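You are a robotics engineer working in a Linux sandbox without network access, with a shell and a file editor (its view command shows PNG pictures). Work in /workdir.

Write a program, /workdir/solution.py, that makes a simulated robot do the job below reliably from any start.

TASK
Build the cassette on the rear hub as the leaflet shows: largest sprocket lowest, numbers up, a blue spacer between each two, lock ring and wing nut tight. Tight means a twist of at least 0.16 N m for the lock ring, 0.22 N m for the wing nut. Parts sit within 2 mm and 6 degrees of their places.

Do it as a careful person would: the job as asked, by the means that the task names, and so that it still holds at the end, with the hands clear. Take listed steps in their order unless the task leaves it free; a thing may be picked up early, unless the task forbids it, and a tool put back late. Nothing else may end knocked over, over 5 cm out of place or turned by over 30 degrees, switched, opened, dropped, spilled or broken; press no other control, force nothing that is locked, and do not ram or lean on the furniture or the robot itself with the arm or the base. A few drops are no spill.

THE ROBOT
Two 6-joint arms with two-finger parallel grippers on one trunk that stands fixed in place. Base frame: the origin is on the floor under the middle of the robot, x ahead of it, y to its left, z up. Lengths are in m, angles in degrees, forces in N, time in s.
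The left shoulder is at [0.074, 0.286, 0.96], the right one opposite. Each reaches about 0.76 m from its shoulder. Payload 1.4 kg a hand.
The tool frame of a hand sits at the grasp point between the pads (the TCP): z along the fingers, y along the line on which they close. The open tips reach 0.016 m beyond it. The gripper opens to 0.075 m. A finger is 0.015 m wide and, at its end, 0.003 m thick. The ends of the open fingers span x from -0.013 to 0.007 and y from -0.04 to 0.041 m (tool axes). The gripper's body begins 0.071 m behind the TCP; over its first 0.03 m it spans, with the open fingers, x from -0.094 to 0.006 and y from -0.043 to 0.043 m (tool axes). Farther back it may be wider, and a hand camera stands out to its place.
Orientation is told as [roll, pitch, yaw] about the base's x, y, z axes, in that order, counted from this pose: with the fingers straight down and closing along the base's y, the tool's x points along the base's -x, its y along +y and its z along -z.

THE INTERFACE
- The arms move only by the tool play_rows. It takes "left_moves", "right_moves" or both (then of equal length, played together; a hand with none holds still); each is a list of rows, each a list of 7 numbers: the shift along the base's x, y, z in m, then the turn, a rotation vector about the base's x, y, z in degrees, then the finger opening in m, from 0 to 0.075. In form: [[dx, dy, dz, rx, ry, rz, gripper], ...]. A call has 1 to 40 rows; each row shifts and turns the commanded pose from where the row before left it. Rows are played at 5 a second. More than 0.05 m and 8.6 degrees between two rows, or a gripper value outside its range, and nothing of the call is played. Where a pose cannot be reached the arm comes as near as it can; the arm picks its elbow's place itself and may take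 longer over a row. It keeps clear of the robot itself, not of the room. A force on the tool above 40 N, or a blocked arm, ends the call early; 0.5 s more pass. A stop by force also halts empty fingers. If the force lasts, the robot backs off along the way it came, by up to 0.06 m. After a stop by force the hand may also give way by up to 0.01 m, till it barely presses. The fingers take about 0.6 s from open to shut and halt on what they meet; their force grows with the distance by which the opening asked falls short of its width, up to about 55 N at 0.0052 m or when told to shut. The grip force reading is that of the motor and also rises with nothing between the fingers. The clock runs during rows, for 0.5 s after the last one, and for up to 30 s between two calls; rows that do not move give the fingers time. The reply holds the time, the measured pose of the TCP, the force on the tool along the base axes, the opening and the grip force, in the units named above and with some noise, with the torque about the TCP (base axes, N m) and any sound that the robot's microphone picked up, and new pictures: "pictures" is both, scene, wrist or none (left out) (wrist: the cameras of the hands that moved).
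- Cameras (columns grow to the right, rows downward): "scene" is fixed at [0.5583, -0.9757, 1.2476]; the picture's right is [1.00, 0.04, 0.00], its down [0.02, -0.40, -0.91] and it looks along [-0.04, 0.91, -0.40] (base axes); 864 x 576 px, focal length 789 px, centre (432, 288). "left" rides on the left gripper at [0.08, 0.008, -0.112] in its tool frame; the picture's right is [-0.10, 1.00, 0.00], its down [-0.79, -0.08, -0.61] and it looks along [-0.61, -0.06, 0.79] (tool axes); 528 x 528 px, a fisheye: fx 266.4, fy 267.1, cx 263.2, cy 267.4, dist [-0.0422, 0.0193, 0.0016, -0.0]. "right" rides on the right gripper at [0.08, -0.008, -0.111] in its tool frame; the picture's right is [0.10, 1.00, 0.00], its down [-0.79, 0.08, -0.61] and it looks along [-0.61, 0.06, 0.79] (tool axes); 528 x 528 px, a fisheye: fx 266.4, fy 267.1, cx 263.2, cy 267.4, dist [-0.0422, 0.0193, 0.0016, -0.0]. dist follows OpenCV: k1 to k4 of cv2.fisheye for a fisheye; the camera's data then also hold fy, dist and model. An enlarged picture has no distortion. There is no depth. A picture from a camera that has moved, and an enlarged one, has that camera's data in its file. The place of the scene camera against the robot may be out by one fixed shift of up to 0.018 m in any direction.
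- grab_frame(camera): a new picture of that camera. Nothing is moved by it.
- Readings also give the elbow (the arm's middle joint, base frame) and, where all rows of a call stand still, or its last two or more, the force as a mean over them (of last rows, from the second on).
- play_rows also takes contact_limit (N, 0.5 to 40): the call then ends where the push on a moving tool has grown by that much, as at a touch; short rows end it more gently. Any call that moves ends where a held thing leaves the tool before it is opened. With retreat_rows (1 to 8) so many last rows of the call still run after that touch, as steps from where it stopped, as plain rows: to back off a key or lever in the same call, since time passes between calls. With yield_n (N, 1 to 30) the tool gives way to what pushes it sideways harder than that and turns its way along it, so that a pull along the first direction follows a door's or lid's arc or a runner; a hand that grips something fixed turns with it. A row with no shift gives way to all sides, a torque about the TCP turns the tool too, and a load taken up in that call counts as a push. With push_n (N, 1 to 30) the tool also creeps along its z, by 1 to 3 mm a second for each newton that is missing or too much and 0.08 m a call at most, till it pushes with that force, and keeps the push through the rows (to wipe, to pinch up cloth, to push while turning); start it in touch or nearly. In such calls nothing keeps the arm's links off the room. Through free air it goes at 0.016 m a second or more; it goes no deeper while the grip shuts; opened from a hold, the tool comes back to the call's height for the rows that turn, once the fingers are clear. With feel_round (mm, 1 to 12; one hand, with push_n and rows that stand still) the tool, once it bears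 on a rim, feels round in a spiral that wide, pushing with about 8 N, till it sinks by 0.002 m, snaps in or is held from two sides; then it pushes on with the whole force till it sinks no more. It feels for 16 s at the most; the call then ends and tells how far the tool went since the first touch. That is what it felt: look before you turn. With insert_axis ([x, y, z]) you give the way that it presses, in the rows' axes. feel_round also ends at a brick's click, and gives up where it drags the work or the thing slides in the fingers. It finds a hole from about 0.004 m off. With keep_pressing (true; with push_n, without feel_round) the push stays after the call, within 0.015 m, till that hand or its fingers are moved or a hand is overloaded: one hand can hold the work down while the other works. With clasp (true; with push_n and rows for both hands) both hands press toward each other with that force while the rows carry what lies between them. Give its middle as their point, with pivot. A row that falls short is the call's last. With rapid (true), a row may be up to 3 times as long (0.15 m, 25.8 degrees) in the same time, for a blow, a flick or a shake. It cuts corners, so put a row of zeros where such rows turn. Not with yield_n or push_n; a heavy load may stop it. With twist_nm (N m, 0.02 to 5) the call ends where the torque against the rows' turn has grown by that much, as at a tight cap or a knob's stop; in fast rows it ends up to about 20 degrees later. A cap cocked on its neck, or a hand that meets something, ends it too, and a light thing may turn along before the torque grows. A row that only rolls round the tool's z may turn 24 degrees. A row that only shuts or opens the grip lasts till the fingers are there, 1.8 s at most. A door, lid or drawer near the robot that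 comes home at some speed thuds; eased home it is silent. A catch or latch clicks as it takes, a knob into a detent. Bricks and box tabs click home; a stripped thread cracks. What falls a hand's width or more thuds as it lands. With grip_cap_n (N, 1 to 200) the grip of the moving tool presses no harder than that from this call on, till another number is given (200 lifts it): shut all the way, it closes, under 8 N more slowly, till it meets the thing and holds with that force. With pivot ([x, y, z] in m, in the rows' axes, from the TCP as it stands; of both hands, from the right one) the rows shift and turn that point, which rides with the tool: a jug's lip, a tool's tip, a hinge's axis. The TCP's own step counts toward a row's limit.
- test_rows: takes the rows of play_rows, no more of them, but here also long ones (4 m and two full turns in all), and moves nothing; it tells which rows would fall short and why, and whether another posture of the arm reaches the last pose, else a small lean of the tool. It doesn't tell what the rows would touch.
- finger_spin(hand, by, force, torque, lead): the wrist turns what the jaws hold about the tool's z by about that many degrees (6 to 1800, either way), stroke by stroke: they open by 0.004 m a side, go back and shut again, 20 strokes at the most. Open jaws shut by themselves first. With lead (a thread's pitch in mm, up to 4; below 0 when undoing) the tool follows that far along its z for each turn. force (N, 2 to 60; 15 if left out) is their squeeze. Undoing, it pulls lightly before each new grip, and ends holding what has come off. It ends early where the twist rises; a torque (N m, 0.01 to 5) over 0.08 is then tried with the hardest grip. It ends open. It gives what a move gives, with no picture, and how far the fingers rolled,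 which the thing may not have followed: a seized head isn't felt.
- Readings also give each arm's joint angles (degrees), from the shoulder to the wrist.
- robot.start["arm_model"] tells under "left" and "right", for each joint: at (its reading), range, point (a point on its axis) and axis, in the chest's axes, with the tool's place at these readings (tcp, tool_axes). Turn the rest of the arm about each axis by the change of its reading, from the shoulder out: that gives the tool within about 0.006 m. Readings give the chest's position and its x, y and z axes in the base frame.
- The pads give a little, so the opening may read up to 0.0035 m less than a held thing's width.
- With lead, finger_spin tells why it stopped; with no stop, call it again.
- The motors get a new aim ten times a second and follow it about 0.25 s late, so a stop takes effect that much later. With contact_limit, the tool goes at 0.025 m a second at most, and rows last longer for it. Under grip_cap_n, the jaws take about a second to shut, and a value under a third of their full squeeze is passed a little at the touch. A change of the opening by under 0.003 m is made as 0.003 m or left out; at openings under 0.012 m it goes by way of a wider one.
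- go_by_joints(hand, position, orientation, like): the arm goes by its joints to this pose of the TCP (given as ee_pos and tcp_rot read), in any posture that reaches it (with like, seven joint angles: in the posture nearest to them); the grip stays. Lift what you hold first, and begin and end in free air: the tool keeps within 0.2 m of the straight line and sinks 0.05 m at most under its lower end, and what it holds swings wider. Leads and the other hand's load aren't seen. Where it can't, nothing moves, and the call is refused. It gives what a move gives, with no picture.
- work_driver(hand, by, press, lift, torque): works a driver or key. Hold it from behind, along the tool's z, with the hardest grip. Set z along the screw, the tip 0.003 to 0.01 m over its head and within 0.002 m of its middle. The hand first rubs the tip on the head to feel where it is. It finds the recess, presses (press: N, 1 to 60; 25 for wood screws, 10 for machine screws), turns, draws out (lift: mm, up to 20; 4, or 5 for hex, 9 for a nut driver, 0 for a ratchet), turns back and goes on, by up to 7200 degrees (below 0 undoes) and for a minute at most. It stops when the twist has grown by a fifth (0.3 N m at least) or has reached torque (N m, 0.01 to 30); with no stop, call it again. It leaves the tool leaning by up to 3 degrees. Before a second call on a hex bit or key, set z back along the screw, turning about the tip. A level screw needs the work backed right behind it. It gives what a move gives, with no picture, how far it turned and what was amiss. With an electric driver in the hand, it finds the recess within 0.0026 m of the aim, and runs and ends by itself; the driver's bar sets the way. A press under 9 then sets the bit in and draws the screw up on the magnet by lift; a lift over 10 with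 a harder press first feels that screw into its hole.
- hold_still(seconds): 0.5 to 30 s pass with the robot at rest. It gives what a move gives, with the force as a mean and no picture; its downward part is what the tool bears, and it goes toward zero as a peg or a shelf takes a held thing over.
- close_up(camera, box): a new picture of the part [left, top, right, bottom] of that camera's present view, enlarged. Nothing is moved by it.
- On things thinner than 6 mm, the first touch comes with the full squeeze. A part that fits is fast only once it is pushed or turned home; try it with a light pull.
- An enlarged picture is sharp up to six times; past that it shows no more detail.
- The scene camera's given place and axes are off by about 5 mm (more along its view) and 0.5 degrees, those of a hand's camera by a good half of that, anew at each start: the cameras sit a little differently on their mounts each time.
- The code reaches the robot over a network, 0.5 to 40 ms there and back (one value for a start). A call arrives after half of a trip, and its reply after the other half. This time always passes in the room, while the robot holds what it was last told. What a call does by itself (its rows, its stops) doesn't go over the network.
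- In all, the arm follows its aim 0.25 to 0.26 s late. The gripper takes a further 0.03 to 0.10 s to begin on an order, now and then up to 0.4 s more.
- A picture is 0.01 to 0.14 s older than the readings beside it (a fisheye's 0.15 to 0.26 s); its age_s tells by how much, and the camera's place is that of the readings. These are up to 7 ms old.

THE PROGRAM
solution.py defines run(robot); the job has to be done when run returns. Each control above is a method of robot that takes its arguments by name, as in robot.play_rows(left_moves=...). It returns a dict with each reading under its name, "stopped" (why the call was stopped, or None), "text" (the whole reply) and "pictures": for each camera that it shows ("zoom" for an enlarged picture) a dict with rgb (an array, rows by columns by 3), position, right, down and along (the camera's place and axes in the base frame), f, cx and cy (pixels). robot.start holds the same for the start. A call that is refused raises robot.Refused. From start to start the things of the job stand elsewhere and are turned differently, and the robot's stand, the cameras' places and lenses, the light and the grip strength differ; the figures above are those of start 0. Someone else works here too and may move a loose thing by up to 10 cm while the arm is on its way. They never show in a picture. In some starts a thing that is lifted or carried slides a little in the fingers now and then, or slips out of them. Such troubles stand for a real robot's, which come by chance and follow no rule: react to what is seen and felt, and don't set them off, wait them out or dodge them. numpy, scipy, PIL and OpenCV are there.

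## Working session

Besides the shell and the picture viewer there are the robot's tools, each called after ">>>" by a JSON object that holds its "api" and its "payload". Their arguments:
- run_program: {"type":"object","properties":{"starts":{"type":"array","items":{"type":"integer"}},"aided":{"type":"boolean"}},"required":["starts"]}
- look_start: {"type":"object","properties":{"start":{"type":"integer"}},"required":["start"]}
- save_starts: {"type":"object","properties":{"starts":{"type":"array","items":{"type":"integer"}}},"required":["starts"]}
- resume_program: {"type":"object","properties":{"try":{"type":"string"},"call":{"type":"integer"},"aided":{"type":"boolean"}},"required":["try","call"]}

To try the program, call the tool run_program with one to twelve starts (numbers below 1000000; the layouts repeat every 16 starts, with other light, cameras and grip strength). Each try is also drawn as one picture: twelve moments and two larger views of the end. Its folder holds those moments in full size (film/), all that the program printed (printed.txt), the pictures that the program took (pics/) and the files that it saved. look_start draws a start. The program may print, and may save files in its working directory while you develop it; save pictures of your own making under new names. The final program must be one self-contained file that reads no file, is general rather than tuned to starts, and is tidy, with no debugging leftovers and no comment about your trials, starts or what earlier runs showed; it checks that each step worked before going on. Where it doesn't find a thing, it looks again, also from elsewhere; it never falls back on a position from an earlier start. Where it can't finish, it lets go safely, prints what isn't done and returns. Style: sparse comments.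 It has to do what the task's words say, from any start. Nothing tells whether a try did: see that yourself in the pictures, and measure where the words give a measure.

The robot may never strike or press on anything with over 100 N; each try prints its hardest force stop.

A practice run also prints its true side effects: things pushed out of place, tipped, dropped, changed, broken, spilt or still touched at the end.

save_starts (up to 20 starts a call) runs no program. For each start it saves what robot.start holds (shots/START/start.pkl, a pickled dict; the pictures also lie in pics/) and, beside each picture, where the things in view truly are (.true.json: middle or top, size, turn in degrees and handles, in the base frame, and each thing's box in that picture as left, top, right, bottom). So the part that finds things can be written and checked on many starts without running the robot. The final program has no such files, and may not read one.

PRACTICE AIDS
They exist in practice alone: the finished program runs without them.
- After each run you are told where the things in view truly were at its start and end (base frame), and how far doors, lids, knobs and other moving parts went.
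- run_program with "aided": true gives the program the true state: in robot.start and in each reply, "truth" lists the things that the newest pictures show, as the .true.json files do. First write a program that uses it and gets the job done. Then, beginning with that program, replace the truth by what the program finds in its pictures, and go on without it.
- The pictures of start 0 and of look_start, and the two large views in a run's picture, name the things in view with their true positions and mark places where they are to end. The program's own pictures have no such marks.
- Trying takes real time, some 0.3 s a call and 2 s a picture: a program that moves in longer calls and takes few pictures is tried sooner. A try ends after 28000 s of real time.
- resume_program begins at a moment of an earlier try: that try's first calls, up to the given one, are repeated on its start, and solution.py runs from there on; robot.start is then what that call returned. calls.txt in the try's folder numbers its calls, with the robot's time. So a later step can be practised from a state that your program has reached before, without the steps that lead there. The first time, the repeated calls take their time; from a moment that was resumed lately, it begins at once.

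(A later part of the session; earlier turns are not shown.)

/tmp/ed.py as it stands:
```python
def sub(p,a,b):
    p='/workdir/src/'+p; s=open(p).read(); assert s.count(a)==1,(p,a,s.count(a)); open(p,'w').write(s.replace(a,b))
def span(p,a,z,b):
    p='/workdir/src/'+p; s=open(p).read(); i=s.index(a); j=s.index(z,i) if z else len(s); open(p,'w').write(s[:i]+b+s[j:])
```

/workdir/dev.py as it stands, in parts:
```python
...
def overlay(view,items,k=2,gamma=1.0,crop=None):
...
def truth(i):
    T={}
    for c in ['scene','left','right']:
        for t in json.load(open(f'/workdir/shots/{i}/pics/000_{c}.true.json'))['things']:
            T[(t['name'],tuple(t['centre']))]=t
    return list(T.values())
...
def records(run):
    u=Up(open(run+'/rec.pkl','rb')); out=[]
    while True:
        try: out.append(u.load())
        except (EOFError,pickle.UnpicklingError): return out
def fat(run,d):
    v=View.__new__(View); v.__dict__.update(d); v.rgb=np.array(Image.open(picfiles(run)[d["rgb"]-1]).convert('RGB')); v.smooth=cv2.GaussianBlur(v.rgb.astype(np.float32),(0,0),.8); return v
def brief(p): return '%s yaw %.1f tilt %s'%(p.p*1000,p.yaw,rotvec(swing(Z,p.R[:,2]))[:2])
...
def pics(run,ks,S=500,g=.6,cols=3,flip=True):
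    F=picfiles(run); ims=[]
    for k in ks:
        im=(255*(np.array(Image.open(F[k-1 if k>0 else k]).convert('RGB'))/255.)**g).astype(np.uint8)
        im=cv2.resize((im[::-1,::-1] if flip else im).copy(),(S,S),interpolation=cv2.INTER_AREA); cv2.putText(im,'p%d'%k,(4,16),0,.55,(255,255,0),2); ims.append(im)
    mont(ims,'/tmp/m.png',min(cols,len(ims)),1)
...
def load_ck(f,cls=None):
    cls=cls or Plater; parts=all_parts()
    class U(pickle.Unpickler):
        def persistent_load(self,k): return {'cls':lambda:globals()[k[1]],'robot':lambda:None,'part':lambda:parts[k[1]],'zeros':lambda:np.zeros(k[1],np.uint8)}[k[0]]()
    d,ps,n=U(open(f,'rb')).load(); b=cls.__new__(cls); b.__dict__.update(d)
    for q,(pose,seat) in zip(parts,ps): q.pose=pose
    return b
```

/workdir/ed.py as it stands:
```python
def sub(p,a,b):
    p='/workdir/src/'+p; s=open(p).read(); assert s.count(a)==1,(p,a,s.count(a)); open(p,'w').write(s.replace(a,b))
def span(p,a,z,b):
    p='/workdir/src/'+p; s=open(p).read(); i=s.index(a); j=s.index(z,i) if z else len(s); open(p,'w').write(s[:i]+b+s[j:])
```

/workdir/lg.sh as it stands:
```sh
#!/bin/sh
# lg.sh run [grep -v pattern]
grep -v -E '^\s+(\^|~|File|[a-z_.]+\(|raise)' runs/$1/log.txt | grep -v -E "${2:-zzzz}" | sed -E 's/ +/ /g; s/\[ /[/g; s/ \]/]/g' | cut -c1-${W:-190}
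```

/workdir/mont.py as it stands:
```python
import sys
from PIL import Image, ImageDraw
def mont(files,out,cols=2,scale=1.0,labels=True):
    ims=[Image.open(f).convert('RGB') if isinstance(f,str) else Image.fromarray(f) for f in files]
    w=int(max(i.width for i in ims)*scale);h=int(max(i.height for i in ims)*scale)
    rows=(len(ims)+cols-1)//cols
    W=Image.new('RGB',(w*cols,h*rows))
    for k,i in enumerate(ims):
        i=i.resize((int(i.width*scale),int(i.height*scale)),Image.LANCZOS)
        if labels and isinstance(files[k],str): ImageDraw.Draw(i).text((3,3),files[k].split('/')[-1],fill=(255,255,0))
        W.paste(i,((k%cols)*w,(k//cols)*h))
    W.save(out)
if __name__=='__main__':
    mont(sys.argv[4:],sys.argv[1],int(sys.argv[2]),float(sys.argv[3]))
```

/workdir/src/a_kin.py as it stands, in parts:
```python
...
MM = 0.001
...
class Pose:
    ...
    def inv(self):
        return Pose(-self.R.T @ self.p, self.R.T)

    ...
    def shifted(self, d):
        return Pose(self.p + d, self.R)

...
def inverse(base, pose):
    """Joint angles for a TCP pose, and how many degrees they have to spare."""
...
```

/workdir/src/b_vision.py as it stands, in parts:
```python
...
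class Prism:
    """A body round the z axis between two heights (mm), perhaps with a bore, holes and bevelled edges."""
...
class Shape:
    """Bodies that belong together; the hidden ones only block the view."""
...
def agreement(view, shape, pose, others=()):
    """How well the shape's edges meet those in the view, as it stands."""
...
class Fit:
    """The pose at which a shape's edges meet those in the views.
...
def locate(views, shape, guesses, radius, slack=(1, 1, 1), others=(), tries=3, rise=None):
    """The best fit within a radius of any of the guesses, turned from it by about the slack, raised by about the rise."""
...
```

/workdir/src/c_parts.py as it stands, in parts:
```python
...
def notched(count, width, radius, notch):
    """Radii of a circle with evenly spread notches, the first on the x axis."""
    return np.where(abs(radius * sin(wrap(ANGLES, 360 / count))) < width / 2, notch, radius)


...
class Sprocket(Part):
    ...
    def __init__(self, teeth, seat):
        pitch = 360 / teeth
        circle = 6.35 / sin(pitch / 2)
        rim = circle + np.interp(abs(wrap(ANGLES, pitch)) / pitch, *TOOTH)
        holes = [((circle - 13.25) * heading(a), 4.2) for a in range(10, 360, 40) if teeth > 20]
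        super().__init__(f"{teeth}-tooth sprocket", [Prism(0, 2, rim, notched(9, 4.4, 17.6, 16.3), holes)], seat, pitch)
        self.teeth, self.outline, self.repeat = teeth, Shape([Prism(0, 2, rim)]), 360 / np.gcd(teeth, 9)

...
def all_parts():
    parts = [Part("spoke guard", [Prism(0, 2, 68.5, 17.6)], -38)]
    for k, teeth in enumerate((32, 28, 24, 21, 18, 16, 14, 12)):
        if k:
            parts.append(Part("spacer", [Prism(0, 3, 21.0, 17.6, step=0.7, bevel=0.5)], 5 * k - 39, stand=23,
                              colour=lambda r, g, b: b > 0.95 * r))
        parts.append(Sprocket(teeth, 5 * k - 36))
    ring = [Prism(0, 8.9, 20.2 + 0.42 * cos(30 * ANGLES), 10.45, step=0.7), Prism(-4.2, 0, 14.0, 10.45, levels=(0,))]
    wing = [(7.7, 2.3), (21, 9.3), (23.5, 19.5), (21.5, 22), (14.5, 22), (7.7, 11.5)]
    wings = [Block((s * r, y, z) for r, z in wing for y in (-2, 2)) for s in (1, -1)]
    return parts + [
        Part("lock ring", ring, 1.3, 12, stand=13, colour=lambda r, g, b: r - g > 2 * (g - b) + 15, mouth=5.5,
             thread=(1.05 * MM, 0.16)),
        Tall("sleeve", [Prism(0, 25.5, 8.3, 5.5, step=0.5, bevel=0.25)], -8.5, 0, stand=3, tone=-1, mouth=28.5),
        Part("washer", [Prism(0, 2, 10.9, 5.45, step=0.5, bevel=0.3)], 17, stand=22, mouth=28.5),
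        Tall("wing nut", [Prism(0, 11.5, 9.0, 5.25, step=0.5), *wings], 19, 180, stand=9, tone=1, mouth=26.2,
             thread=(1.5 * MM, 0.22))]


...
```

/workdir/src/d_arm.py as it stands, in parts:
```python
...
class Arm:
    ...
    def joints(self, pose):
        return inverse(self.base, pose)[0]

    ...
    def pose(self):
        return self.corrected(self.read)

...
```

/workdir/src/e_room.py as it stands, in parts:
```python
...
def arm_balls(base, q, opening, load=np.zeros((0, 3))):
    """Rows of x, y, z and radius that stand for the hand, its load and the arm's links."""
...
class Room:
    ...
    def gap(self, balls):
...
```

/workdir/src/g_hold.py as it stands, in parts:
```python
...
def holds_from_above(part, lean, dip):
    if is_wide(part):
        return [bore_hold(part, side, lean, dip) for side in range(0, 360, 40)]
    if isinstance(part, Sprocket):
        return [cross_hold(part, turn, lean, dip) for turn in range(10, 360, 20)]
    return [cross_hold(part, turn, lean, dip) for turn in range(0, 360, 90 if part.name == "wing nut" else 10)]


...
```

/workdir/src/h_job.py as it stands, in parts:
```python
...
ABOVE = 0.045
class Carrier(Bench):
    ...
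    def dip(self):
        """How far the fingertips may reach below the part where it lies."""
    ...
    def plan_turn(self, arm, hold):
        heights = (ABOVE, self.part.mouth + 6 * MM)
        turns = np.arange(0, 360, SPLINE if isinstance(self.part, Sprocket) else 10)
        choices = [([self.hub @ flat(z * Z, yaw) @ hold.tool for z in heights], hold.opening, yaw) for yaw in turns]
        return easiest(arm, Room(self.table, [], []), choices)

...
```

```bash
cd /workdir; for s in 0 2 6 7; do echo "#### $s"; W=130 ./lg.sh 037_start$s 'settle|CK| site | held | eye |close| at | w [0-9]'; done
```

```text
#### 0
[p62 69.2s] ===== spoke guard left lean 40 yaw 40
[p68 109.0s] SEAT spoke guard [-2.94 3.64 27.99] yaw 39.5 tilt [-16.46 -44.84]
[p75 161.9s] SEAT spoke guard [-0.09 0.12 -0.3] yaw 70.0 tilt [-0.25 0.27]
[p75 161.9s] ===== 32-tooth sprocket left lean 44 yaw 0.0
[p82 206.6s] SEAT 32-tooth sprocket [-4.28 4.23 30.55] yaw 1.3 tilt [-13. -33.85]
[p87 253.8s] MISS 0
[p91 280.4s] SEAT 32-tooth sprocket [0.04 -0.05 -0.57] yaw 39.9 tilt [-0.23 0.32]
[p91 280.4s] ===== spacer right lean 44 yaw 100
[p98 340.7s] SEAT spacer [0.18 -0.23 -0.1] yaw 100.3 tilt [-0.46 0.41]
[p98 340.7s] ===== 28-tooth sprocket left lean 44 yaw 320.0
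[p104 387.5s] SEAT 28-tooth sprocket [-5.77 4.01 25.9] yaw -39.1 tilt [-11.23 -31.33]
[p111 447.8s] SEAT 28-tooth sprocket [0.12 -0.16 -0.55] yaw 0.3 tilt [-0.23 0.25]
[p111 447.8s] ===== spacer left lean 44 yaw 110
[p118 500.3s] SEAT spacer [0.3 -0.39 -0.38] yaw 109.9 tilt [-0.44 0.28]
[p118 500.3s] ===== 24-tooth sprocket left lean 44 yaw 120.0
[p124 546.7s] SEAT 24-tooth sprocket [-5.05 5.06 20.57] yaw 122.0 tilt [-12.06 -28.84]
[p131 605.9s] SEAT 24-tooth sprocket [0.13 -0.17 -0.22] yaw 160.1 tilt [-0.18 0.28]
[p131 605.9s] ===== spacer right lean 44 yaw 100
[p138 672.0s] SEAT spacer [0.09 -0.12 -0.74] yaw 100.1 tilt [-0.58 0.62]
[p138 672.0s] ===== 21-tooth sprocket right lean 44 yaw 160.0
[p144 729.5s] SEAT 21-tooth sprocket [-5.16 3.15 15.45] yaw 159.0 tilt [-8.49 -27.4]
[p149 777.9s] MISS 0
[p153 806.0s] SEAT 21-tooth sprocket [0.18 -0.23 -0.58] yaw -160.0 tilt [-0.26 0.35]
[p153 806.0s] ===== spacer right lean 44 yaw 110
[p160 874.2s] SEAT spacer [0.13 -0.16 -0.71] yaw 110.0 tilt [-0.75 0.71]
[p160 874.2s] ===== 18-tooth sprocket right lean 44 yaw 160.0
[p166 923.5s] SEAT 18-tooth sprocket [-4.42 3.49 10.27] yaw 160.6 tilt [-7.17 -24.84]
[p173 977.1s] SEAT 18-tooth sprocket [0.08 -0.1 -0.59] yaw -161.2 tilt [-0.26 0.27]
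[p173 977.1s] ===== spacer right lean 44 yaw 120
[p179 1021.4s] MISS 0
[p182 1056.2s] SEAT spacer [-0.13 0.16 -0.22] yaw 120.0 tilt [-0.36 0.45]
[p182 1056.2s] ===== 16-tooth sprocket right lean 44 yaw 40.0
[p188 1108.5s] MISS 0
[p191 1143.9s] SEAT 16-tooth sprocket [-0.3 0.38 -0.55] yaw 40.0 tilt [-0.24 0.35]
[p191 1143.9s] ===== spacer right lean 44 yaw 110
[p198 1208.5s] SEAT spacer [0.13 -0.17 -0.4] yaw 110.2 tilt [-0.45 0.4]
[p198 1208.5s] ===== 14-tooth sprocket right lean 44 yaw 0.0
[p205 1271.5s] SEAT 14-tooth sprocket [-0.17 0.21 -0.77] yaw 0.4 tilt [-0.25 0.3]
[p205 1271.5s] ===== spacer right lean 44 yaw 130
[p211 1314.5s] MISS 0
[p213 1331.2s] MISS 1
[p215 1342.6s] MISS 2
[p217 1357.5s] MISS 3
[p219 1367.6s] MISS 4
[p221 1380.4s] MISS 5
[p221 1380.4s] TROUBLE the spacer does not go on
[p221 1393.7s] ===== spacer right lean 44 yaw 130
[p222 1396.3s] TROUBLE the spacer is not where it was
[p223 1405.3s] NOT ON HUB
[p319 1498.1s] TROUBLE cannot find the spacer
[p320 1506.7s] NOT ON HUB
[p416 1602.5s] TROUBLE cannot find the spacer
[p416 1602.5s] Traceback (most recent call last):
 if self.advance():
<run_path>.Failed: cannot find the spacer

#### 2
[p49 49.7s] ===== spoke guard left lean 36 yaw 50
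[p56 96.0s] SEAT spoke guard [-4.8 2.8 30.12] yaw 48.8 tilt [-16.81 -45.38]
[p63 137.3s] SEAT spoke guard [-0.12 0.07 -0.13] yaw 70.0 tilt [-0.22 0.11]
[p63 137.3s] ===== 32-tooth sprocket left lean 28 yaw 320.0
[p70 174.8s] SEAT 32-tooth sprocket [-6.07 3.41 29.41] yaw -39.4 tilt [-9.79 -35.74]
[p77 243.4s] SEAT 32-tooth sprocket [-0.08 0.05 -0.81] yaw -79.6 tilt [-0.19 0.12]
[p77 243.4s] ===== spacer left lean 16 yaw 110
[p84 296.3s] SEAT spacer [-0.24 0.15 0.37] yaw 110.2 tilt [-0.27 -0.04]
[p84 296.3s] ===== 28-tooth sprocket left lean 28 yaw 320.0
[p90 334.6s] SEAT 28-tooth sprocket [-6.45 3.77 26.62] yaw -39.5 tilt [-11.38 -31.41]
[p97 387.4s] SEAT 28-tooth sprocket [0.33 -0.21 -0.1] yaw -39.7 tilt [-0.18 0.07]
[p97 387.4s] ===== spacer left lean 16 yaw 130
[p104 441.3s] SEAT spacer [-0.21 0.13 -0.1] yaw 130.1 tilt [-0.38 0.]
[p104 441.3s] ===== 24-tooth sprocket left lean 28 yaw 80.0
[p110 482.4s] SEAT 24-tooth sprocket [-7.46 4.22 22.27] yaw 84.4 tilt [-13.63 -24.98]
[p117 532.9s] SEAT 24-tooth sprocket [0.33 -0.21 -0.24] yaw 79.6 tilt [-0.21 0.12]
[p117 532.9s] ===== spacer left lean 32 yaw 130
[p124 597.4s] SEAT spacer [0.09 -0.06 -0.44] yaw 130.3 tilt [-0.78 0.32]
[p124 597.4s] ===== 21-tooth sprocket left lean 32 yaw 80.0
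[p130 637.8s] SEAT 21-tooth sprocket [-6.37 3.67 17.6] yaw 81.6 tilt [-11. -26.87]
[p137 687.2s] SEAT 21-tooth sprocket [0.29 -0.18 -0.35] yaw 80.2 tilt [-0.22 0.15]
[p137 687.2s] ===== spacer left lean 16 yaw 120
[p144 743.5s] SEAT spacer [0.23 -0.14 -0.13] yaw 120.8 tilt [-0.79 0.28]
[p144 743.5s] ===== 18-tooth sprocket right lean 52 yaw 160.0
[p150 798.6s] SEAT 18-tooth sprocket [-6.67 3.81 11.15] yaw 160.8 tilt [-7.36 -25.23]
[p157 846.6s] SEAT 18-tooth sprocket [0.29 -0.18 -1.04] yaw 158.4 tilt [-0.26 0.09]
[p157 846.6s] ===== spacer left lean 20 yaw 130
[p164 904.4s] SEAT spacer [0.03 -0.02 -0.91] yaw 130.1 tilt [-0.62 0.31]
[p164 904.4s] ===== 16-tooth sprocket left lean 48 yaw 40.0
[p171 946.8s] SEAT 16-tooth sprocket [-0.1 0.06 -0.87] yaw 40.6 tilt [-0.18 0.15]
[p171 946.8s] ===== spacer left lean 36 yaw 120
[p178 997.0s] SEAT spacer [0.15 -0.09 -1.57] yaw 120.0 tilt [-0.8 0.34]
[p178 997.0s] TROUBLE no arm can bring the spacer to the hub
[p178 1000.4s] TROUBLE no arm can bring the spacer to the hub
[p178 1002.9s] TROUBLE no arm can bring the spacer to the hub
[p178 1005.3s] TROUBLE no arm can bring the spacer to the hub
[p178 1005.3s] Traceback (most recent call last):
 if self.advance():
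<run_path>.Failed: no arm can bring the spacer to the hub

#### 6
[p67 70.6s] ===== spoke guard left lean 36 yaw 160
[p74 108.6s] SEAT spoke guard [-1.67 -5.48 31.61] yaw 159.3 tilt [45.97 -14.38]
[p79 138.7s] TROUBLE the spoke guard is not in the fingers
[p81 147.0s] SEAT spoke guard [-1.67 -5.47 31.61] yaw 169.2 tilt [45.95 -14.43]
[p86 174.3s] SEAT spoke guard [-1.97 -6.58 31.9] yaw 179.6 tilt [41.5 -12.75]
[p93 222.1s] SEAT spoke guard [0.1 0.28 -0.27] yaw -170.0 tilt [-0.1 -0.32]
[p93 222.1s] ===== 32-tooth sprocket left lean 36 yaw 80.0
[p100 261.5s] SEAT 32-tooth sprocket [-1.92 -6.27 33.53] yaw 79.8 tilt [30.47 -20.26]
[p107 320.3s] SEAT 32-tooth sprocket [-0.08 -0.24 -0.86] yaw 80.4 tilt [-0.2 -0.34]
[p107 320.3s] ===== spacer left lean 36 yaw 220
[p114 376.2s] SEAT spacer [-0.04 -0.11 0.59] yaw -140.3 tilt [0.06 -0.16]
[p114 376.2s] ===== 28-tooth sprocket left lean 36 yaw 80.0
[p120 417.5s] SEAT 28-tooth sprocket [-2.2 -7.11 27.79] yaw 79.5 tilt [28.61 -15.25]
[p127 474.7s] SEAT 28-tooth sprocket [0.17 0.47 -0.01] yaw 80.1 tilt [-0.12 -0.25]
[p127 474.7s] ===== spacer left lean 36 yaw 210
[p134 527.8s] SEAT spacer [-0.09 -0.28 -0.25] yaw -150.2 tilt [-0.1 -0.61]
[p134 527.8s] ===== 24-tooth sprocket left lean 36 yaw 200.0
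[p140 565.6s] SEAT 24-tooth sprocket [-1.65 -5.42 23.71] yaw -159.8 tilt [28.24 -16.55]
[p147 617.6s] SEAT 24-tooth sprocket [0.11 0.34 -0.28] yaw -159.7 tilt [-0.11 -0.29]
[p147 617.6s] ===== spacer left lean 40 yaw 220
[p153 658.6s] MISS 0
[p155 669.9s] MISS 1
[p157 681.4s] MISS 2
[p159 692.7s] MISS 3
[p161 704.3s] MISS 4
[p164 733.1s] SEAT spacer [-0.03 -0.1 -0.5] yaw -140.1 tilt [-0.14 -0.76]
[p164 733.1s] TROUBLE no arm can bring the 21-tooth sprocket to the hub
[p164 736.2s] TROUBLE no arm can bring the 21-tooth sprocket to the hub
[p164 738.4s] TROUBLE no arm can bring the 21-tooth sprocket to the hub
[p164 740.3s] TROUBLE no arm can bring the 21-tooth sprocket to the hub
[p164 740.3s] Traceback (most recent call last):
 if self.advance():
<run_path>.Failed: no arm can bring the 21-tooth sprocket to the hub

#### 7
[p57 59.8s] ===== spoke guard left lean 28 yaw 40
[p63 102.4s] SEAT spoke guard [-2.73 2.18 28.95] yaw 43.4 tilt [11.85 -45.15]
[p70 141.9s] SEAT spoke guard [-0.04 0.04 -0.2] yaw 70.0 tilt [-0.18 0.12]
[p70 141.9s] ===== 32-tooth sprocket left lean 28 yaw 320.0
[p77 172.7s] SEAT 32-tooth sprocket [-5.53 3.22 29.76] yaw -41.0 tilt [-11.19 -33.38]
[p84 235.1s] SEAT 32-tooth sprocket [0. -0. -0.45] yaw 0.6 tilt [-0.17 0.15]
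[p84 235.1s] ===== spacer left lean 16 yaw 120
[p91 283.3s] SEAT spacer [-0.11 0.1 0.38] yaw 119.9 tilt [-0.13 0.05]
[p91 283.3s] ===== 28-tooth sprocket left lean 28 yaw 240.0
[p97 324.5s] SEAT 28-tooth sprocket [-6.61 2.75 24.69] yaw -118.9 tilt [-5.32 -29.57]
[p102 375.2s] MISS 0
[p104 393.4s] MISS 1
[p106 409.1s] MISS 2
[p108 425.6s] MISS 3
[p110 442.9s] MISS 4
[p114 471.0s] SEAT 28-tooth sprocket [0.22 -0.2 0.04] yaw -79.9 tilt [-0.14 0.15]
[p114 471.0s] ===== spacer left lean 16 yaw 120
[p120 512.5s] MISS 0
[p123 534.7s] SEAT spacer [-0.01 0.01 0.04] yaw 120.0 tilt [-0.2 0.06]
[p123 534.7s] ===== 24-tooth sprocket left lean 28 yaw 160.0
[p129 573.0s] SEAT 24-tooth sprocket [-6.03 0.11 20.26] yaw 161.8 tilt [9.68 -29.82]
[p136 632.3s] SEAT 24-tooth sprocket [0.15 -0.14 -0.09] yaw -160.0 tilt [-0.13 0.12]
[p136 632.3s] ===== spacer left lean 20 yaw 120
[p143 691.7s] SEAT spacer [-0.08 0.08 -0.37] yaw 120.0 tilt [-0.16 0.03]
[p143 691.7s] ===== 21-tooth sprocket left lean 28 yaw 80.0
[p149 731.1s] SEAT 21-tooth sprocket [-7. 0.59 15.22] yaw 80.3 tilt [6.7 -27.5]
[p156 784.4s] SEAT 21-tooth sprocket [0.08 -0.07 -0.44] yaw 119.6 tilt [-0.15 0.21]
[p156 784.4s] ===== spacer left lean 32 yaw 130
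[p162 828.9s] MISS 0
[p164 841.2s] MISS 1
[p166 856.5s] MISS 2
[p169 881.6s] SEAT spacer [0.2 -0.18 -0.53] yaw 130.1 tilt [-0.52 0.39]
[p169 881.6s] ===== 18-tooth sprocket right lean 40 yaw 160.0
[p175 932.3s] SEAT 18-tooth sprocket [-4.83 -0.39 10.78] yaw 160.8 tilt [9.54 -25.49]
[p182 982.2s] SEAT 18-tooth sprocket [0.09 -0.08 -0.51] yaw -160.1 tilt [-0.13 0.17]
[p182 982.2s] ===== spacer left lean 16 yaw 120
[p189 1035.8s] SEAT spacer [-0.15 0.13 -0.49] yaw 120.1 tilt [-0.43 0.39]
[p189 1035.8s] ===== 16-tooth sprocket right lean 40 yaw 40.0
[p195 1079.4s] TROUBLE the hub is not where it was
[p195 1091.1s] ===== 16-tooth sprocket right lean 40 yaw 0.0
[p198 1112.3s] NOT ON HUB
[p203 1117.1s] ===== 16-tooth sprocket left lean 40 yaw 0.0
[p207 1144.0s] TROUBLE the hub is not where it was
[p207 1156.4s] ===== 16-tooth sprocket right lean 40 yaw 40.0
[p211 1184.8s] TROUBLE the hub is not where it was
[p211 1184.8s] Traceback (most recent call last):
 if self.advance():
<run_path>.Failed: the hub is not where it was
```

```bash
cd /workdir && W=150 ./lg.sh 037_start7 'zzz' | awk '/1035.8s/,/1091.1s/' | head -40; grep -n -E '\b10[3-7][0-9]\.[0-9]' runs/037_start7/calls.txt | cut -c1-140 | head -50; python3 -c "
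from dev import *
for t in truth(2): print(t['name'],t['size'],t['foot_top_z'])
" | sort -u
```

```text
[p189 1035.8s] eye 0.85 0.48 [-0.01 0.28 -14.66] yaw 120.1 tilt [-0.43 0.39] hub [-0.61 -0.63 -0.] [-0.1 0.3 -1.6]
[p189 1035.8s] SEAT spacer [-0.15 0.13 -0.49] yaw 120.1 tilt [-0.43 0.39]
[p189 1035.8s] CK 782 p11
[p189 1035.8s] ===== 16-tooth sprocket right lean 40 yaw 40.0
[p191 1046.7s] close 0.91 [0.15 -0.13 -0.23] yaw 0.1 tilt [0.05 0.04]
[p191 1049.5s] settle 0 [0.1 -1.9 -1.12 -0.31 0.14 -0.22]
[p191 1051.4s] settle 1 [0.1 -1.5 -0.42 -0.13 0.09 -0.09]
[p191 1053.3s] settle 2 [1.3 -0.3 0.38 0.03 -0.18 -0.13]
[p192 1057.2s] held 0.88 [-1.54 -0.94 0.02] yaw -0.0 tilt [-0.33 0.12] w 66.7 corner [1.54 -1.07 -3.42]
[p193 1060.8s] held 0.80 [0.01 0.03 -0.03] yaw -0.0 tilt [0.01 -0.01] w 66.7 corner [1.53 -1.1 -3.39]
[p193 1060.8s] site 0.59 [-2.03 0.18 -1.5] yaw -0.0 tilt [0.36 -0.1]
[p193 1060.8s] at [2.94 4.08 52.07] yaw 39.1 tilt [-0.03 0.68] [-1.4 -2.2 -0.1]
[p194 1064.9s] held 0.83 [-0. 0.03 -0.05] yaw -0.0 tilt [-0.02 -0.05] w 66.7 corner [1.53 -1.14 -3.34]
[p194 1064.9s] site 0.42 [0.2 0.18 -0.44] yaw -0.1 tilt [-0.02 0.09]
[p194 1064.9s] at [-0.24 3.14 18.85] yaw 39.6 tilt [0.36 0.73] [0.3 1.1 0.3]
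[p194 1069.9s] settle 0 [0.72 -1.21 -2.79 -0.71 0.04 -0.01]
[p194 1071.8s] settle 1 [-0.58 -0.11 -3.19 -0.33 -0.11 0.26]
[p194 1073.7s] settle 2 [0.32 0.59 -0.29 -0.16 0.18 -0.06]
[p195 1079.4s] held 0.76 [-0.07 0.12 0.01] yaw 0.0 tilt [0.13 0.06] w 66.7 corner [1.6 -1.27 -3.35]
[p195 1079.4s] site 0.33 [1.2 -0.25 0.73] yaw 0.3 tilt [-0.07 -0.01]
[p195 1079.4s] TROUBLE the hub is not where it was
[p195 1087.9s] settle 0 [-0.1 -0. -0.82 0.03 0.34 0.1]
[p195 1091.1s] ===== 16-tooth sprocket right lean 40 yaw 0.0
775:775 1030.0 s play_rows
776:776 1031.2 s play_rows
777:777 1032.9 s play_rows
778:778 1033.7 s play_rows
779:779 1034.4 s play_rows
780:780 1035.1 s play_rows
781:781 1035.8 s play_rows
782:782 1035.8 s close_up
783:783 1038.2 s play_rows
784:784 1042.2 s play_rows
785:785 1042.9 s play_rows
786:786 1043.6 s play_rows
787:787 1043.7 s close_up
788:788 1045.3 s play_rows
789:789 1046.0 s play_rows
790:790 1046.7 s play_rows
791:791 1046.8 s close_up
792:792 1047.5 s play_rows
793:793 1049.5 s play_rows
794:794 1051.4 s play_rows
795:795 1053.3 s play_rows
796:796 1054.7 s play_rows
797:797 1055.8 s play_rows
798:798 1056.5 s play_rows
799:799 1057.2 s play_rows
800:800 1057.2 s close_up
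801:801 1060.1 s play_rows
802:802 1060.8 s play_rows
803:803 1060.8 s close_up
804:804 1064.2 s play_rows
805:805 1064.9 s play_rows
806:806 1064.9 s close_up
807:807 1067.7 s play_rows
808:808 1069.9 s play_rows
809:809 1071.8 s play_rows
810:810 1073.7 s play_rows
811:811 1078.7 s play_rows
812:812 1079.4 s play_rows
813:813 1079.4 s close_up
eighteen tooth sprocket [0.076, 0.077, 0.002] [0.761, 0.763]
fourteen tooth sprocket [0.06, 0.061, 0.002] [0.761, 0.763]
rear hub [0.13, 0.1, 0.178] [0.74, 0.918]
sixteen tooth sprocket [0.068, 0.069, 0.002] [0.761, 0.763]
spacer [0.041, 0.041, 0.003] [0.763, 0.766]
spoke guard [0.137, 0.137, 0.002] [0.761, 0.763]
thirty-two tooth sprocket [0.13, 0.132, 0.002] [0.761, 0.763]
twenty-eight tooth sprocket [0.115, 0.116, 0.002] [0.761, 0.763]
twenty-four tooth sprocket [0.099, 0.101, 0.002] [0.761, 0.763]
twenty-one tooth sprocket [0.087, 0.089, 0.002] [0.761, 0.763]
```

```bash
cd /workdir && cat > /tmp/f.py <<'E'
from dev import *
pics('runs/037_start7',[189,190,191,192,193,194,195,196],400,cols=4)
E
python3 - < /tmp/f.py
```

```text
(no output)
```

View /tmp/m.png

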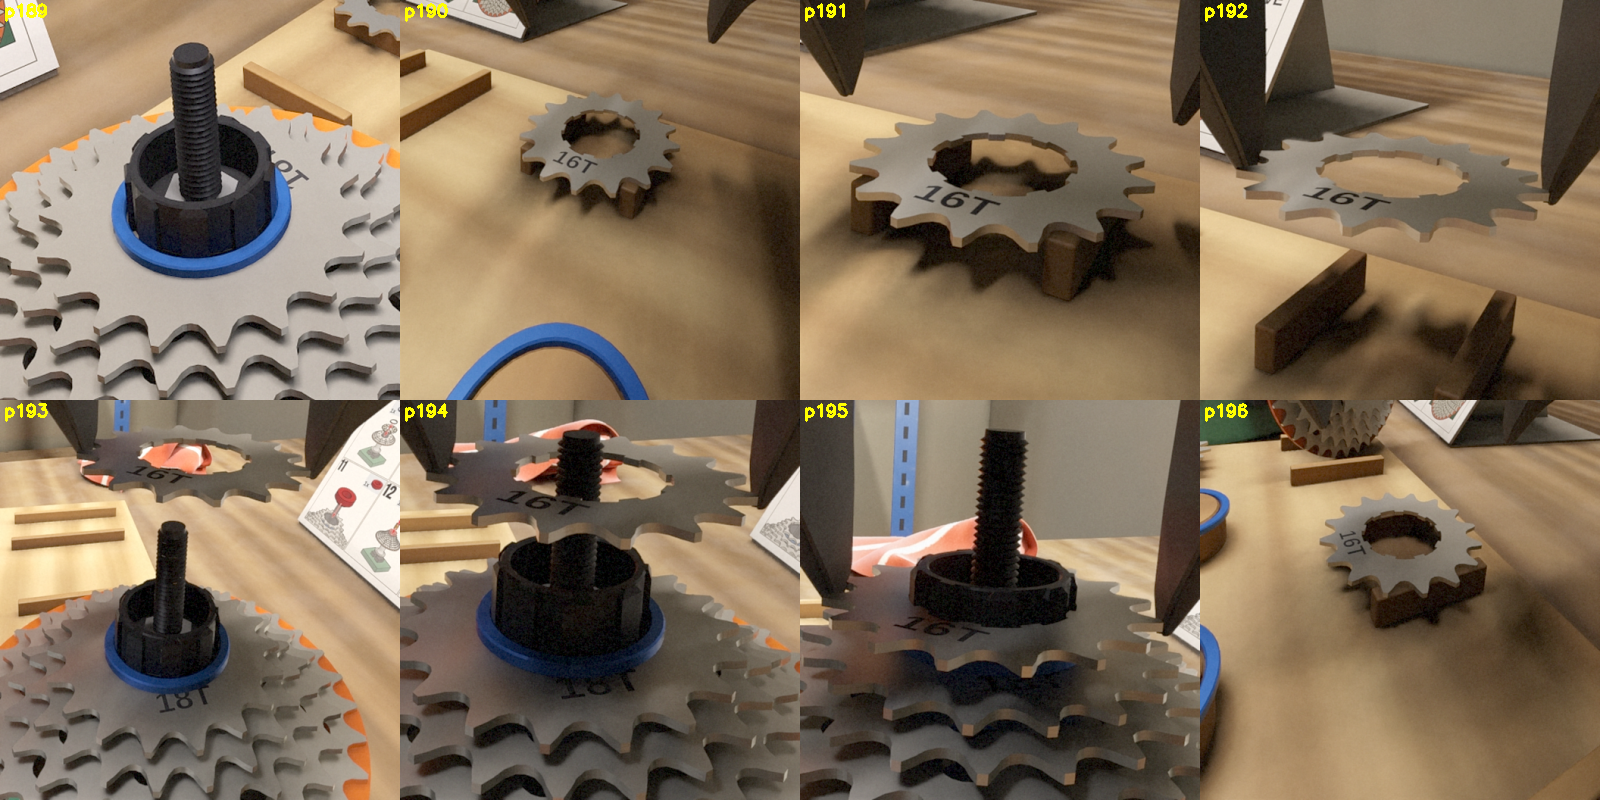

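```bash
cd /workdir && f(){ W=120 ./lg.sh $1 'settle|CK| site |close' | awk "/ $2s/,/ $3s/" | grep -E ' at | eye |MISS|=====|held' | awk '!/ held /||c++<1' | sed -E 's/hub \[[^]]*\]//'; }; f 037_start0 1271.5 1380.4; echo; f 037_start6 617.6 733.1; echo; f 037_start7 324.5 471.0; echo;  f 037_start7 784.4 881.6
```

```text
[p205 1271.5s] eye 0.80 0.43 [0.09 0.42 -7.02] yaw 0.4 tilt [-0.25 0.3]  [1.3 -1.2 1.1]
[p205 1271.5s] ===== spacer right lean 44 yaw 130
[p208 1288.0s] held 0.93 [1.17 0.49 0.81] yaw -0.0 tilt [0.33 -0.43] w 40.2 corner [-1.26 0.05 -2.85]
[p209 1297.3s] at [2.93 1.03 45.43] yaw 129.8 tilt [-0.07 -0.27] [-2.1 -1.2 0.2]
[p210 1301.1s] at [3.02 0.2 13.87] yaw 129.8 tilt [0.19 -0.16] [1.5 -0.3 0.]
[p211 1314.5s] at [-3.38 0.68 1.83] yaw 130.4 tilt [-5.91 -3.34] [-0.1 0.9 1.3]
[p211 1314.5s] MISS 0
[p212 1319.7s] at [-2.16 1.53 8.9] yaw 130.3 tilt [-0. -0.26] [2.4 1.4 -0.3]
[p213 1331.2s] at [3.22 -3.74 0.1] yaw 130.1 tilt [1.06 0.86] [-2.9 -2.8 1.5]
[p213 1331.2s] MISS 1
[p214 1334.3s] at [-2.09 3.57 12.95] yaw 130.1 tilt [2.31 1.61] [-0.5 -0.3 -0.1]
[p215 1342.6s] at [-0.05 0.51 -0.33] yaw 130.1 tilt [1.33 1.28] [-1.4 -1.1 0.4]
[p215 1342.6s] MISS 2
[p216 1346.0s] at [2.8 -3.44 8.18] yaw 130.0 tilt [-0.48 -0.06] [-0.8 -1.1 -1.]
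[p217 1357.5s] at [0.66 -0.15 0.2] yaw 130.1 tilt [1.55 0.34] [-1.3 -1. 2.4]
[p217 1357.5s] MISS 3
[p218 1360.0s] at [0.6 -0.97 12.04] yaw 130.2 tilt [0.65 0.4] [-1.5 -0.4 -0.8]
[p219 1367.6s] at [1.93 -2. 0.59] yaw 129.9 tilt [-0.28 0.42] [-0.3 -0.5 0.8]
[p219 1367.6s] MISS 4
[p220 1370.9s] at [0.67 0.48 8.47] yaw 130.3 tilt [-0.06 -0.09] [0. -0.6 -1.1]

[p147 617.6s] eye 0.64 0.49 [0.42 0.24 -25.97] yaw -159.7 tilt [-0.11 -0.29]  [1.5 0.1 -0.5]
[p147 617.6s] ===== spacer left lean 40 yaw 220
[p150 639.9s] held 0.87 [0.22 0.83 1.04] yaw 0.0 tilt [0.27 0.03] w 40.0 corner [-0.02 -0.67 -2.64]
[p151 644.1s] at [-1.59 2.27 55.17] yaw -139.9 tilt [-0.29 1.03] [0.8 -0.1 0.6]
[p152 648.5s] at [-2.41 2.23 21.84] yaw -139.8 tilt [0.19 0.7] [-0.5 -1.4 1.4]
[p153 658.6s] at [-0.2 -0.27 -1.63] yaw -140.2 tilt [0.3 -0.03] [-2.1 -0.5 0.5]
[p153 658.6s] MISS 0
[p154 662.0s] at [0.56 -1.36 6.34] yaw -139.7 tilt [-0.01 -0.23] [1.4 0. -0.5]
[p155 669.9s] at [-0.69 0.15 -1.58] yaw -139.9 tilt [-0.18 0.56] [0.2 0.7 0.2]
[p155 669.9s] MISS 1
[p156 673.4s] at [0.69 0.23 8.55] yaw -139.8 tilt [-0.1 -0.43] [1.5 -1.1 -0.2]
[p157 681.4s] at [-2.07 0.11 -2.48] yaw -139.7 tilt [-0.21 -0.07] [-0.1 1.2 0.4]
[p157 681.4s] MISS 2
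[p158 684.9s] at [2.08 0.88 8.78] yaw -139.9 tilt [0.2 0.95] [-0.5 0. -1.4]
[p159 692.7s] at [-0.6 0.2 -1.47] yaw -139.9 tilt [-0.12 0.41] [0.4 0.6 0.3]
[p159 692.7s] MISS 3
[p160 696.1s] at [1.23 0.21 8.24] yaw -139.9 tilt [-0.14 -0.62] [-0.2 0.6 -0.3]
[p161 704.3s] at [-0.31 0.21 -1.04] yaw -139.9 tilt [0.09 0.65] [-0.1 -0.2 1.1]
[p161 704.3s] MISS 4
[p162 707.1s] at [2.06 0.25 7.94] yaw -139.8 tilt [0.11 -0.55] [-1.3 -0.7 -1.5]
[p163 721.5s] at [0.47 -0.16 -4.32] yaw -139.9 tilt [0.36 -0.01] [-1.2 1. 0.]
[p164 733.1s] eye 0.83 0.40 [-0.31 -0.01 -24.76] yaw -140.1 tilt [-0.14 -0.76]  [1.1 0.2 -0.1]

[p97 324.5s] eye 0.92 0.60 [-8.58 0.48 -3.67] yaw -118.9 tilt [-5.32 -29.57]  [1.4 0.5 -2.]
[p100 344.2s] eye 0.92 0.56 [-8.95 0.19 -3.6] yaw -118.6 tilt [-5.12 -29.31]  [-1.1 -1.3 1.1]
[p101 360.4s] eye 0.90 0.64 [-4.28 0.63 12.61] yaw -80.3 tilt [-0.14 0.25]  [0.5 0.3 0.2]
[p102 375.2s] eye 0.90 0.60 [0.12 1.96 0.69] yaw -80.1 tilt [0.38 0.51]  [0.3 -0.4 0.]
[p102 375.2s] MISS 0
[p103 379.1s] eye 0.90 0.61 [0.57 1.48 6.08] yaw -80.1 tilt [-0.4 -0.35]  [1.3 -0.2 -0.3]
[p104 393.4s] eye 0.92 0.58 [-2.18 -1.54 0.73] yaw -79.6 tilt [0.63 0.49]  [-1.9 -1.5 1.6]
[p104 393.4s] MISS 1
[p105 397.1s] eye 0.91 0.60 [-1. -1.85 6.58] yaw -80.2 tilt [-0.11 -0.23]  [0.9 0.5 0.1]
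[p106 409.1s] eye 0.91 0.60 [-0.73 1.09 0.72] yaw -80.1 tilt [0.41 0.6]  [-0.6 -1.4 0.9]
[p106 409.1s] MISS 2
[p107 412.9s] eye 0.89 0.61 [-0.13 0.56 8.11] yaw -80.1 tilt [-0.68 -0.37]  [1.2 0.8 -0.8]
[p108 425.6s] eye 0.92 0.58 [-1.78 -1.32 0.55] yaw -79.6 tilt [0.74 0.36]  [-1.8 -1.5 1.]
[p108 425.6s] MISS 3
[p109 429.4s] eye 0.90 0.62 [-0.96 -0.2 9.] yaw -80.5 tilt [0.19 -0.02]  [1.1 0.9 -0.1]
[p110 442.9s] eye 0.92 0.58 [-2.06 -0.65 0.76] yaw -79.4 tilt [0.84 0.67]  [-2.3 -1.5 -0.3]
[p110 442.9s] MISS 4
[p111 446.8s] eye 0.91 0.62 [-0.84 -0.79 7.41] yaw -80.3 tilt [-0.03 -0.25]  [0.6 0.5 0.5]
[p112 461.4s] eye 0.91 0.60 [-1.14 -0.6 -7.9] yaw -79.7 tilt [0.01 -0.12]  [-2.6 -1.3 -0.1]
[p113 464.9s] eye 0.89 0.59 [-0.78 -1.22 -19.98] yaw -79.7 tilt [0.2 0.32]  [-0.5 -0.7 0.3]
[p114 471.0s] eye 0.67 0.61 [0.05 -0.38 -30.72] yaw -79.9 tilt [-0.14 0.15]  [1.7 0.8 -1.8]

[p156 784.4s] eye 0.72 0.58 [-0.38 -0.56 -20.83] yaw 119.6 tilt [-0.15 0.21]  [2.7 1. -1.6]
[p156 784.4s] ===== spacer left lean 32 yaw 130
[p159 808.5s] held 0.89 [-0.36 0.65 1.7] yaw 0.0 tilt [0.32 0.22] w 40.0 corner [0.11 0.75 -3.58]
[p160 813.9s] at [3.92 -0.39 49.82] yaw 129.6 tilt [0.14 -0.] [0.6 -0.7 1.]
[p161 818.8s] at [3.85 2.11 19.6] yaw 129.9 tilt [0.62 -0.22] [-0.3 0.8 0.3]
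[p162 828.9s] at [-0.32 -0.05 -2.33] yaw 129.8 tilt [0.3 -0.14] [-0.2 0.6 -0.5]
[p162 828.9s] MISS 0
[p163 832.6s] at [-1.18 -1.81 8.29] yaw 130.2 tilt [0.03 0.03] [-0.3 0.3 -1.5]
[p164 841.2s] at [0.12 -0.41 -1.1] yaw 129.9 tilt [1.96 -0.27] [-1.1 0.5 0.1]
[p164 841.2s] MISS 1
[p165 844.3s] at [0.22 -2.16 8.3] yaw 129.9 tilt [0.52 0.25] [-1.1 0.1 -0.9]
[p166 856.5s] at [0.1 -0.13 -2.29] yaw 130.1 tilt [1.69 -0.67] [1.3 -1.2 0.6]
[p166 856.5s] MISS 2
[p167 859.5s] at [0.3 -1.38 9.09] yaw 130.1 tilt [0.42 -0.16] [-1.1 0.2 -0.4]
[p168 869.8s] at [0.38 0.55 -4.53] yaw 130.0 tilt [1.04 -0.36] [0.2 -0.3 0.6]
[p169 881.6s] eye 0.84 0.49 [-0.12 -0.53 -19.09] yaw 130.1 tilt [-0.52 0.39]  [1.1 -0.1 0.]
```

```bash
cd /workdir && cat > /tmp/f.py <<'E'
from dev import *
for name,rad in (('spacer',21),('16T',34.5),('32T',66.1),('18T',38.5),('guard',68.5)):
    items=[]
    for s in (0,2,6,7):
        run=f'runs/037_start{s}'
        R=[r for r in records(run) if r['tag']=='locate' and r['where'].startswith(('see_held<pick','look_closely')) and abs(r['shape'].radius*1e3-rad)<.6 and r['score']>.7]
        for r in R[:4]: items.append((fat(run,r['views'][0]),r['pose'],r['a'][2])); sh=r['shape']
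    b=sh.bodies[0]; out=[]
    for t in np.arange(-.6,.31,.15):
        h=b.high; b.high=h+t*MM
        out.append('%.2f:%.3f'%(b.high*1e3,np.mean([Fit([v],sh,p,[.003]*3+[2,2,1],o,spans=(3,2,2)).score*0+agreement(v,sh,Fit([v],sh,p,[.003]*3+[2,2,1],o,spans=(3,2,2)).pose,o) for v,p,o in items[:8]])))
        b.high=h
    print(name,len(items),*out)
E
python3 - < /tmp/f.py
```

```text
spacer 16 2.40:0.449 2.55:0.418 2.70:0.479 2.85:0.563 3.00:0.640 3.15:0.645 3.30:0.563
16T 8 1.40:0.450 1.55:0.585 1.70:0.709 1.85:0.767 2.00:0.722 2.15:0.596 2.30:0.455
32T 0 1.40:nan 1.55:nan 1.70:nan 1.85:nan 2.00:nan 2.15:nan 2.30:nan
18T 6 1.40:0.464 1.55:0.588 1.70:0.698 1.85:0.737 2.00:0.682 2.15:0.565 2.30:0.443
guard 8 1.40:0.708 1.55:0.770 1.70:0.824 1.85:0.860 2.00:0.866 2.15:0.839 2.30:0.784
numpy/_core/fromnumeric.py:3860: RuntimeWarning: Mean of empty slice.
  return _methods._mean(a, axis=axis, dtype=dtype,
numpy/_core/_methods.py:144: RuntimeWarning: invalid value encountered in scalar divide
  ret = ret.dtype.type(ret / rcount)
```

```bash
cd /workdir && cat > /tmp/f.py <<'E'
exec(open('/tmp/ed.py').read())
sub('c_parts.py','[Prism(0, 2, rim, notched(9, 4.4, 17.6, 16.3), holes)]','[Prism(0, 1.8, rim, notched(9, 4.4, 17.6, 16.3), holes)]')
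sub('c_parts.py','Shape([Prism(0, 2, rim)])','Shape([Prism(0, 1.8, rim)])')
sub('c_parts.py','5 * k - 39,','4.73 * k - 38.95,')
sub('c_parts.py','5 * k - 36))','4.73 * k - 36))')
E
python3 - < /tmp/f.py
cat > /tmp/f.py <<'E'
from dev import *
b=load_ck(glob.glob('runs/037_start6/ck_*_p7.pkl')[0],Builder); p=b.part=b.parts[7]; dip=b.dip()
print(brief(p.pose),brief(b.hub))
for arm in b.arms.values():
  for lean in range(28,77,8):
    room = b.room(arm, p, alone=True); room.table = (p.pose @ p.hull)[:, 2].min() - dip - 3 * MM
    H=holds_from_above(p,lean,dip); sp=[min(inverse(arm.base,(p.pose@h.tool).shifted(z*Z))[1] for z in (0,ABOVE)) for h in H]; k=int(np.argmax(sp))
    balls=arm_balls(arm.base,arm.joints(p.pose@H[k].tool),H[k].opening); g=np.array([room.gap(x[None]) for x in balls])
    print(arm.name,lean,'spare %.1f'%sp[k],'gap %.1f'%(g.min()*1e3),balls[g.argmin()],'turn',b.plan_turn(arm,H[k]))
E
python3 - < /tmp/f.py
```

```text
[633.03  23.43 762.64] yaw 34.7 tilt [-0.12 -0.03] [577.64 148.49 892.62] yaw 163.6 tilt [-0.14 -0.25]
left 28 spare -48.5 gap 0.8 [0.59 0.11 0.86 0.  ] turn (np.float64(19.063267861701313), np.float64(240.0))
left 36 spare 0.9 gap -0.0 [0.59 0.11 0.86 0.  ] turn (np.float64(0.9088015898552728), np.float64(240.0))
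left 44 spare 13.2 gap -1.1 [0.59 0.11 0.86 0.  ] turn (np.float64(1.056403479817373), np.float64(240.0))
left 52 spare 20.5 gap -1.1 [0.57 0.1  0.86 0.  ] turn (np.float64(1.193100153692336), np.float64(240.0))
left 60 spare 25.5 gap -15.3 [0.5  0.11 0.74 0.  ] turn (np.float64(1.3113841979757876), np.float64(240.0))
left 68 spare 28.5 gap -36.7 [0.5  0.1  0.72 0.  ] turn (np.float64(1.401956995068651), np.float64(240.0))
left 76 spare 29.7 gap -57.3 [0.52 0.1  0.7  0.  ] turn (np.float64(1.451615274497919), np.float64(240.0))
right 28 spare -86.2 gap 0.2 [0.55 0.03 0.76 0.  ] turn (inf, None)
right 36 spare -39.6 gap 3.5 [0.57 0.04 0.76 0.  ] turn (inf, None)
right 44 spare 2.1 gap 0.9 [0.59 0.09 0.85 0.  ] turn (inf, None)
right 52 spare 13.0 gap 1.2 [ 0.47 -0.    0.77  0.  ] turn (inf, None)
right 60 spare 19.3 gap -15.1 [0.48 0.   0.74 0.  ] turn (inf, None)
right 68 spare 22.8 gap -36.5 [0.48 0.   0.72 0.  ] turn (np.float64(11.015585811163374), np.float64(240.0))
right 76 spare 24.3 gap -57.1 [0.49 0.01 0.7  0.  ] turn (np.float64(1.9750319519270882), np.float64(240.0))
```

```bash
cd /workdir && cat > /tmp/f.py <<'E'
from dev import *
for s in (0,7):
    run=f'runs/037_start{s}'
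    R=[r for r in records(run) if r['tag']=='locate' and r['where'].startswith('see_site')]
    print(s,np.percentile([r['score'] for r in R],[0,5,25,50,75]))
    ims=[]
    for r in sorted(R,key=lambda r:r['score'])[:6]:
        v=fat(run,r['views'][0]); sh=r['shape']; oth=r['a'][2]
        for bd in sh.solids:
            if isinstance(bd,Placed) and not hasattr(bd,'fixed'):
                z=bd.pose.p[2]*1e3; bd.fixed=1
                if bd.body.radius>.068: continue
                if bd.body.radius>.022: k=round((z+36)/5); nz=4.73*k-36; bd.body.high=1.8*MM
                else: k=round((z+39)/5); nz=4.73*k-38.95
                bd.pose=Pose([0,0,nz*MM],bd.pose.R); bd.back=bd.pose.inv
        f=locate([v],sh,r['guess'],*r['a'],**r['k']); g=locate([v],sh,[r['guess'][0].shifted(.03*Y)],*r['a'],**r['k'])
        print('  p%d %.2f -> %.2f'%(r['views'][0]['rgb'],r['score'],f.score),(r['pose'].inv@f.pose).p*1e3,'wrong %.2f'%g.score)
        ims.append(overlay(v,[(sh,f.pose,oth)],2,.6))
    if s==0: keep=ims[:3]
mont([cv2.resize(i,(530,530),interpolation=cv2.INTER_AREA) for i in keep+ims[3:6]],'/tmp/m.png',3,1)
E
python3 - < /tmp/f.py
```

```text
0 [0.36 0.37 0.48 0.6  0.67]
  p204 0.36 -> 0.60 [ 0.19 -0.36  1.56] wrong 0.21
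  p220 0.36 -> 0.63 [ 0.77 -1.03  2.14] wrong 0.21
  p219 0.37 -> 0.62 [ 2.14 -2.42  2.54] wrong 0.20
  p218 0.37 -> 0.65 [ 1.11 -1.38  2.3 ] wrong 0.18
  p214 0.37 -> 0.61 [-0.13  0.23  1.55] wrong 0.19
  p217 0.38 -> 0.61 [ 1.53 -2.05  2.28] wrong 0.21
7 [0.14 0.36 0.53 0.6  0.65]
  p211 0.14 -> 0.14 [-4.94  1.71 -4.1 ] wrong 0.16
  p207 0.18 -> 0.18 [ 5.86  3.8  -4.07] wrong 0.15
  p195 0.33 -> 0.56 [-0.84  0.51  0.44] wrong 0.15
  p78 0.38 -> 0.38 [0. 0. 0.] wrong 0.25
  p194 0.42 -> 0.55 [-0.04 -0.01  1.16] wrong 0.13
  p79 0.43 -> 0.43 [0. 0. 0.] wrong 0.20
```

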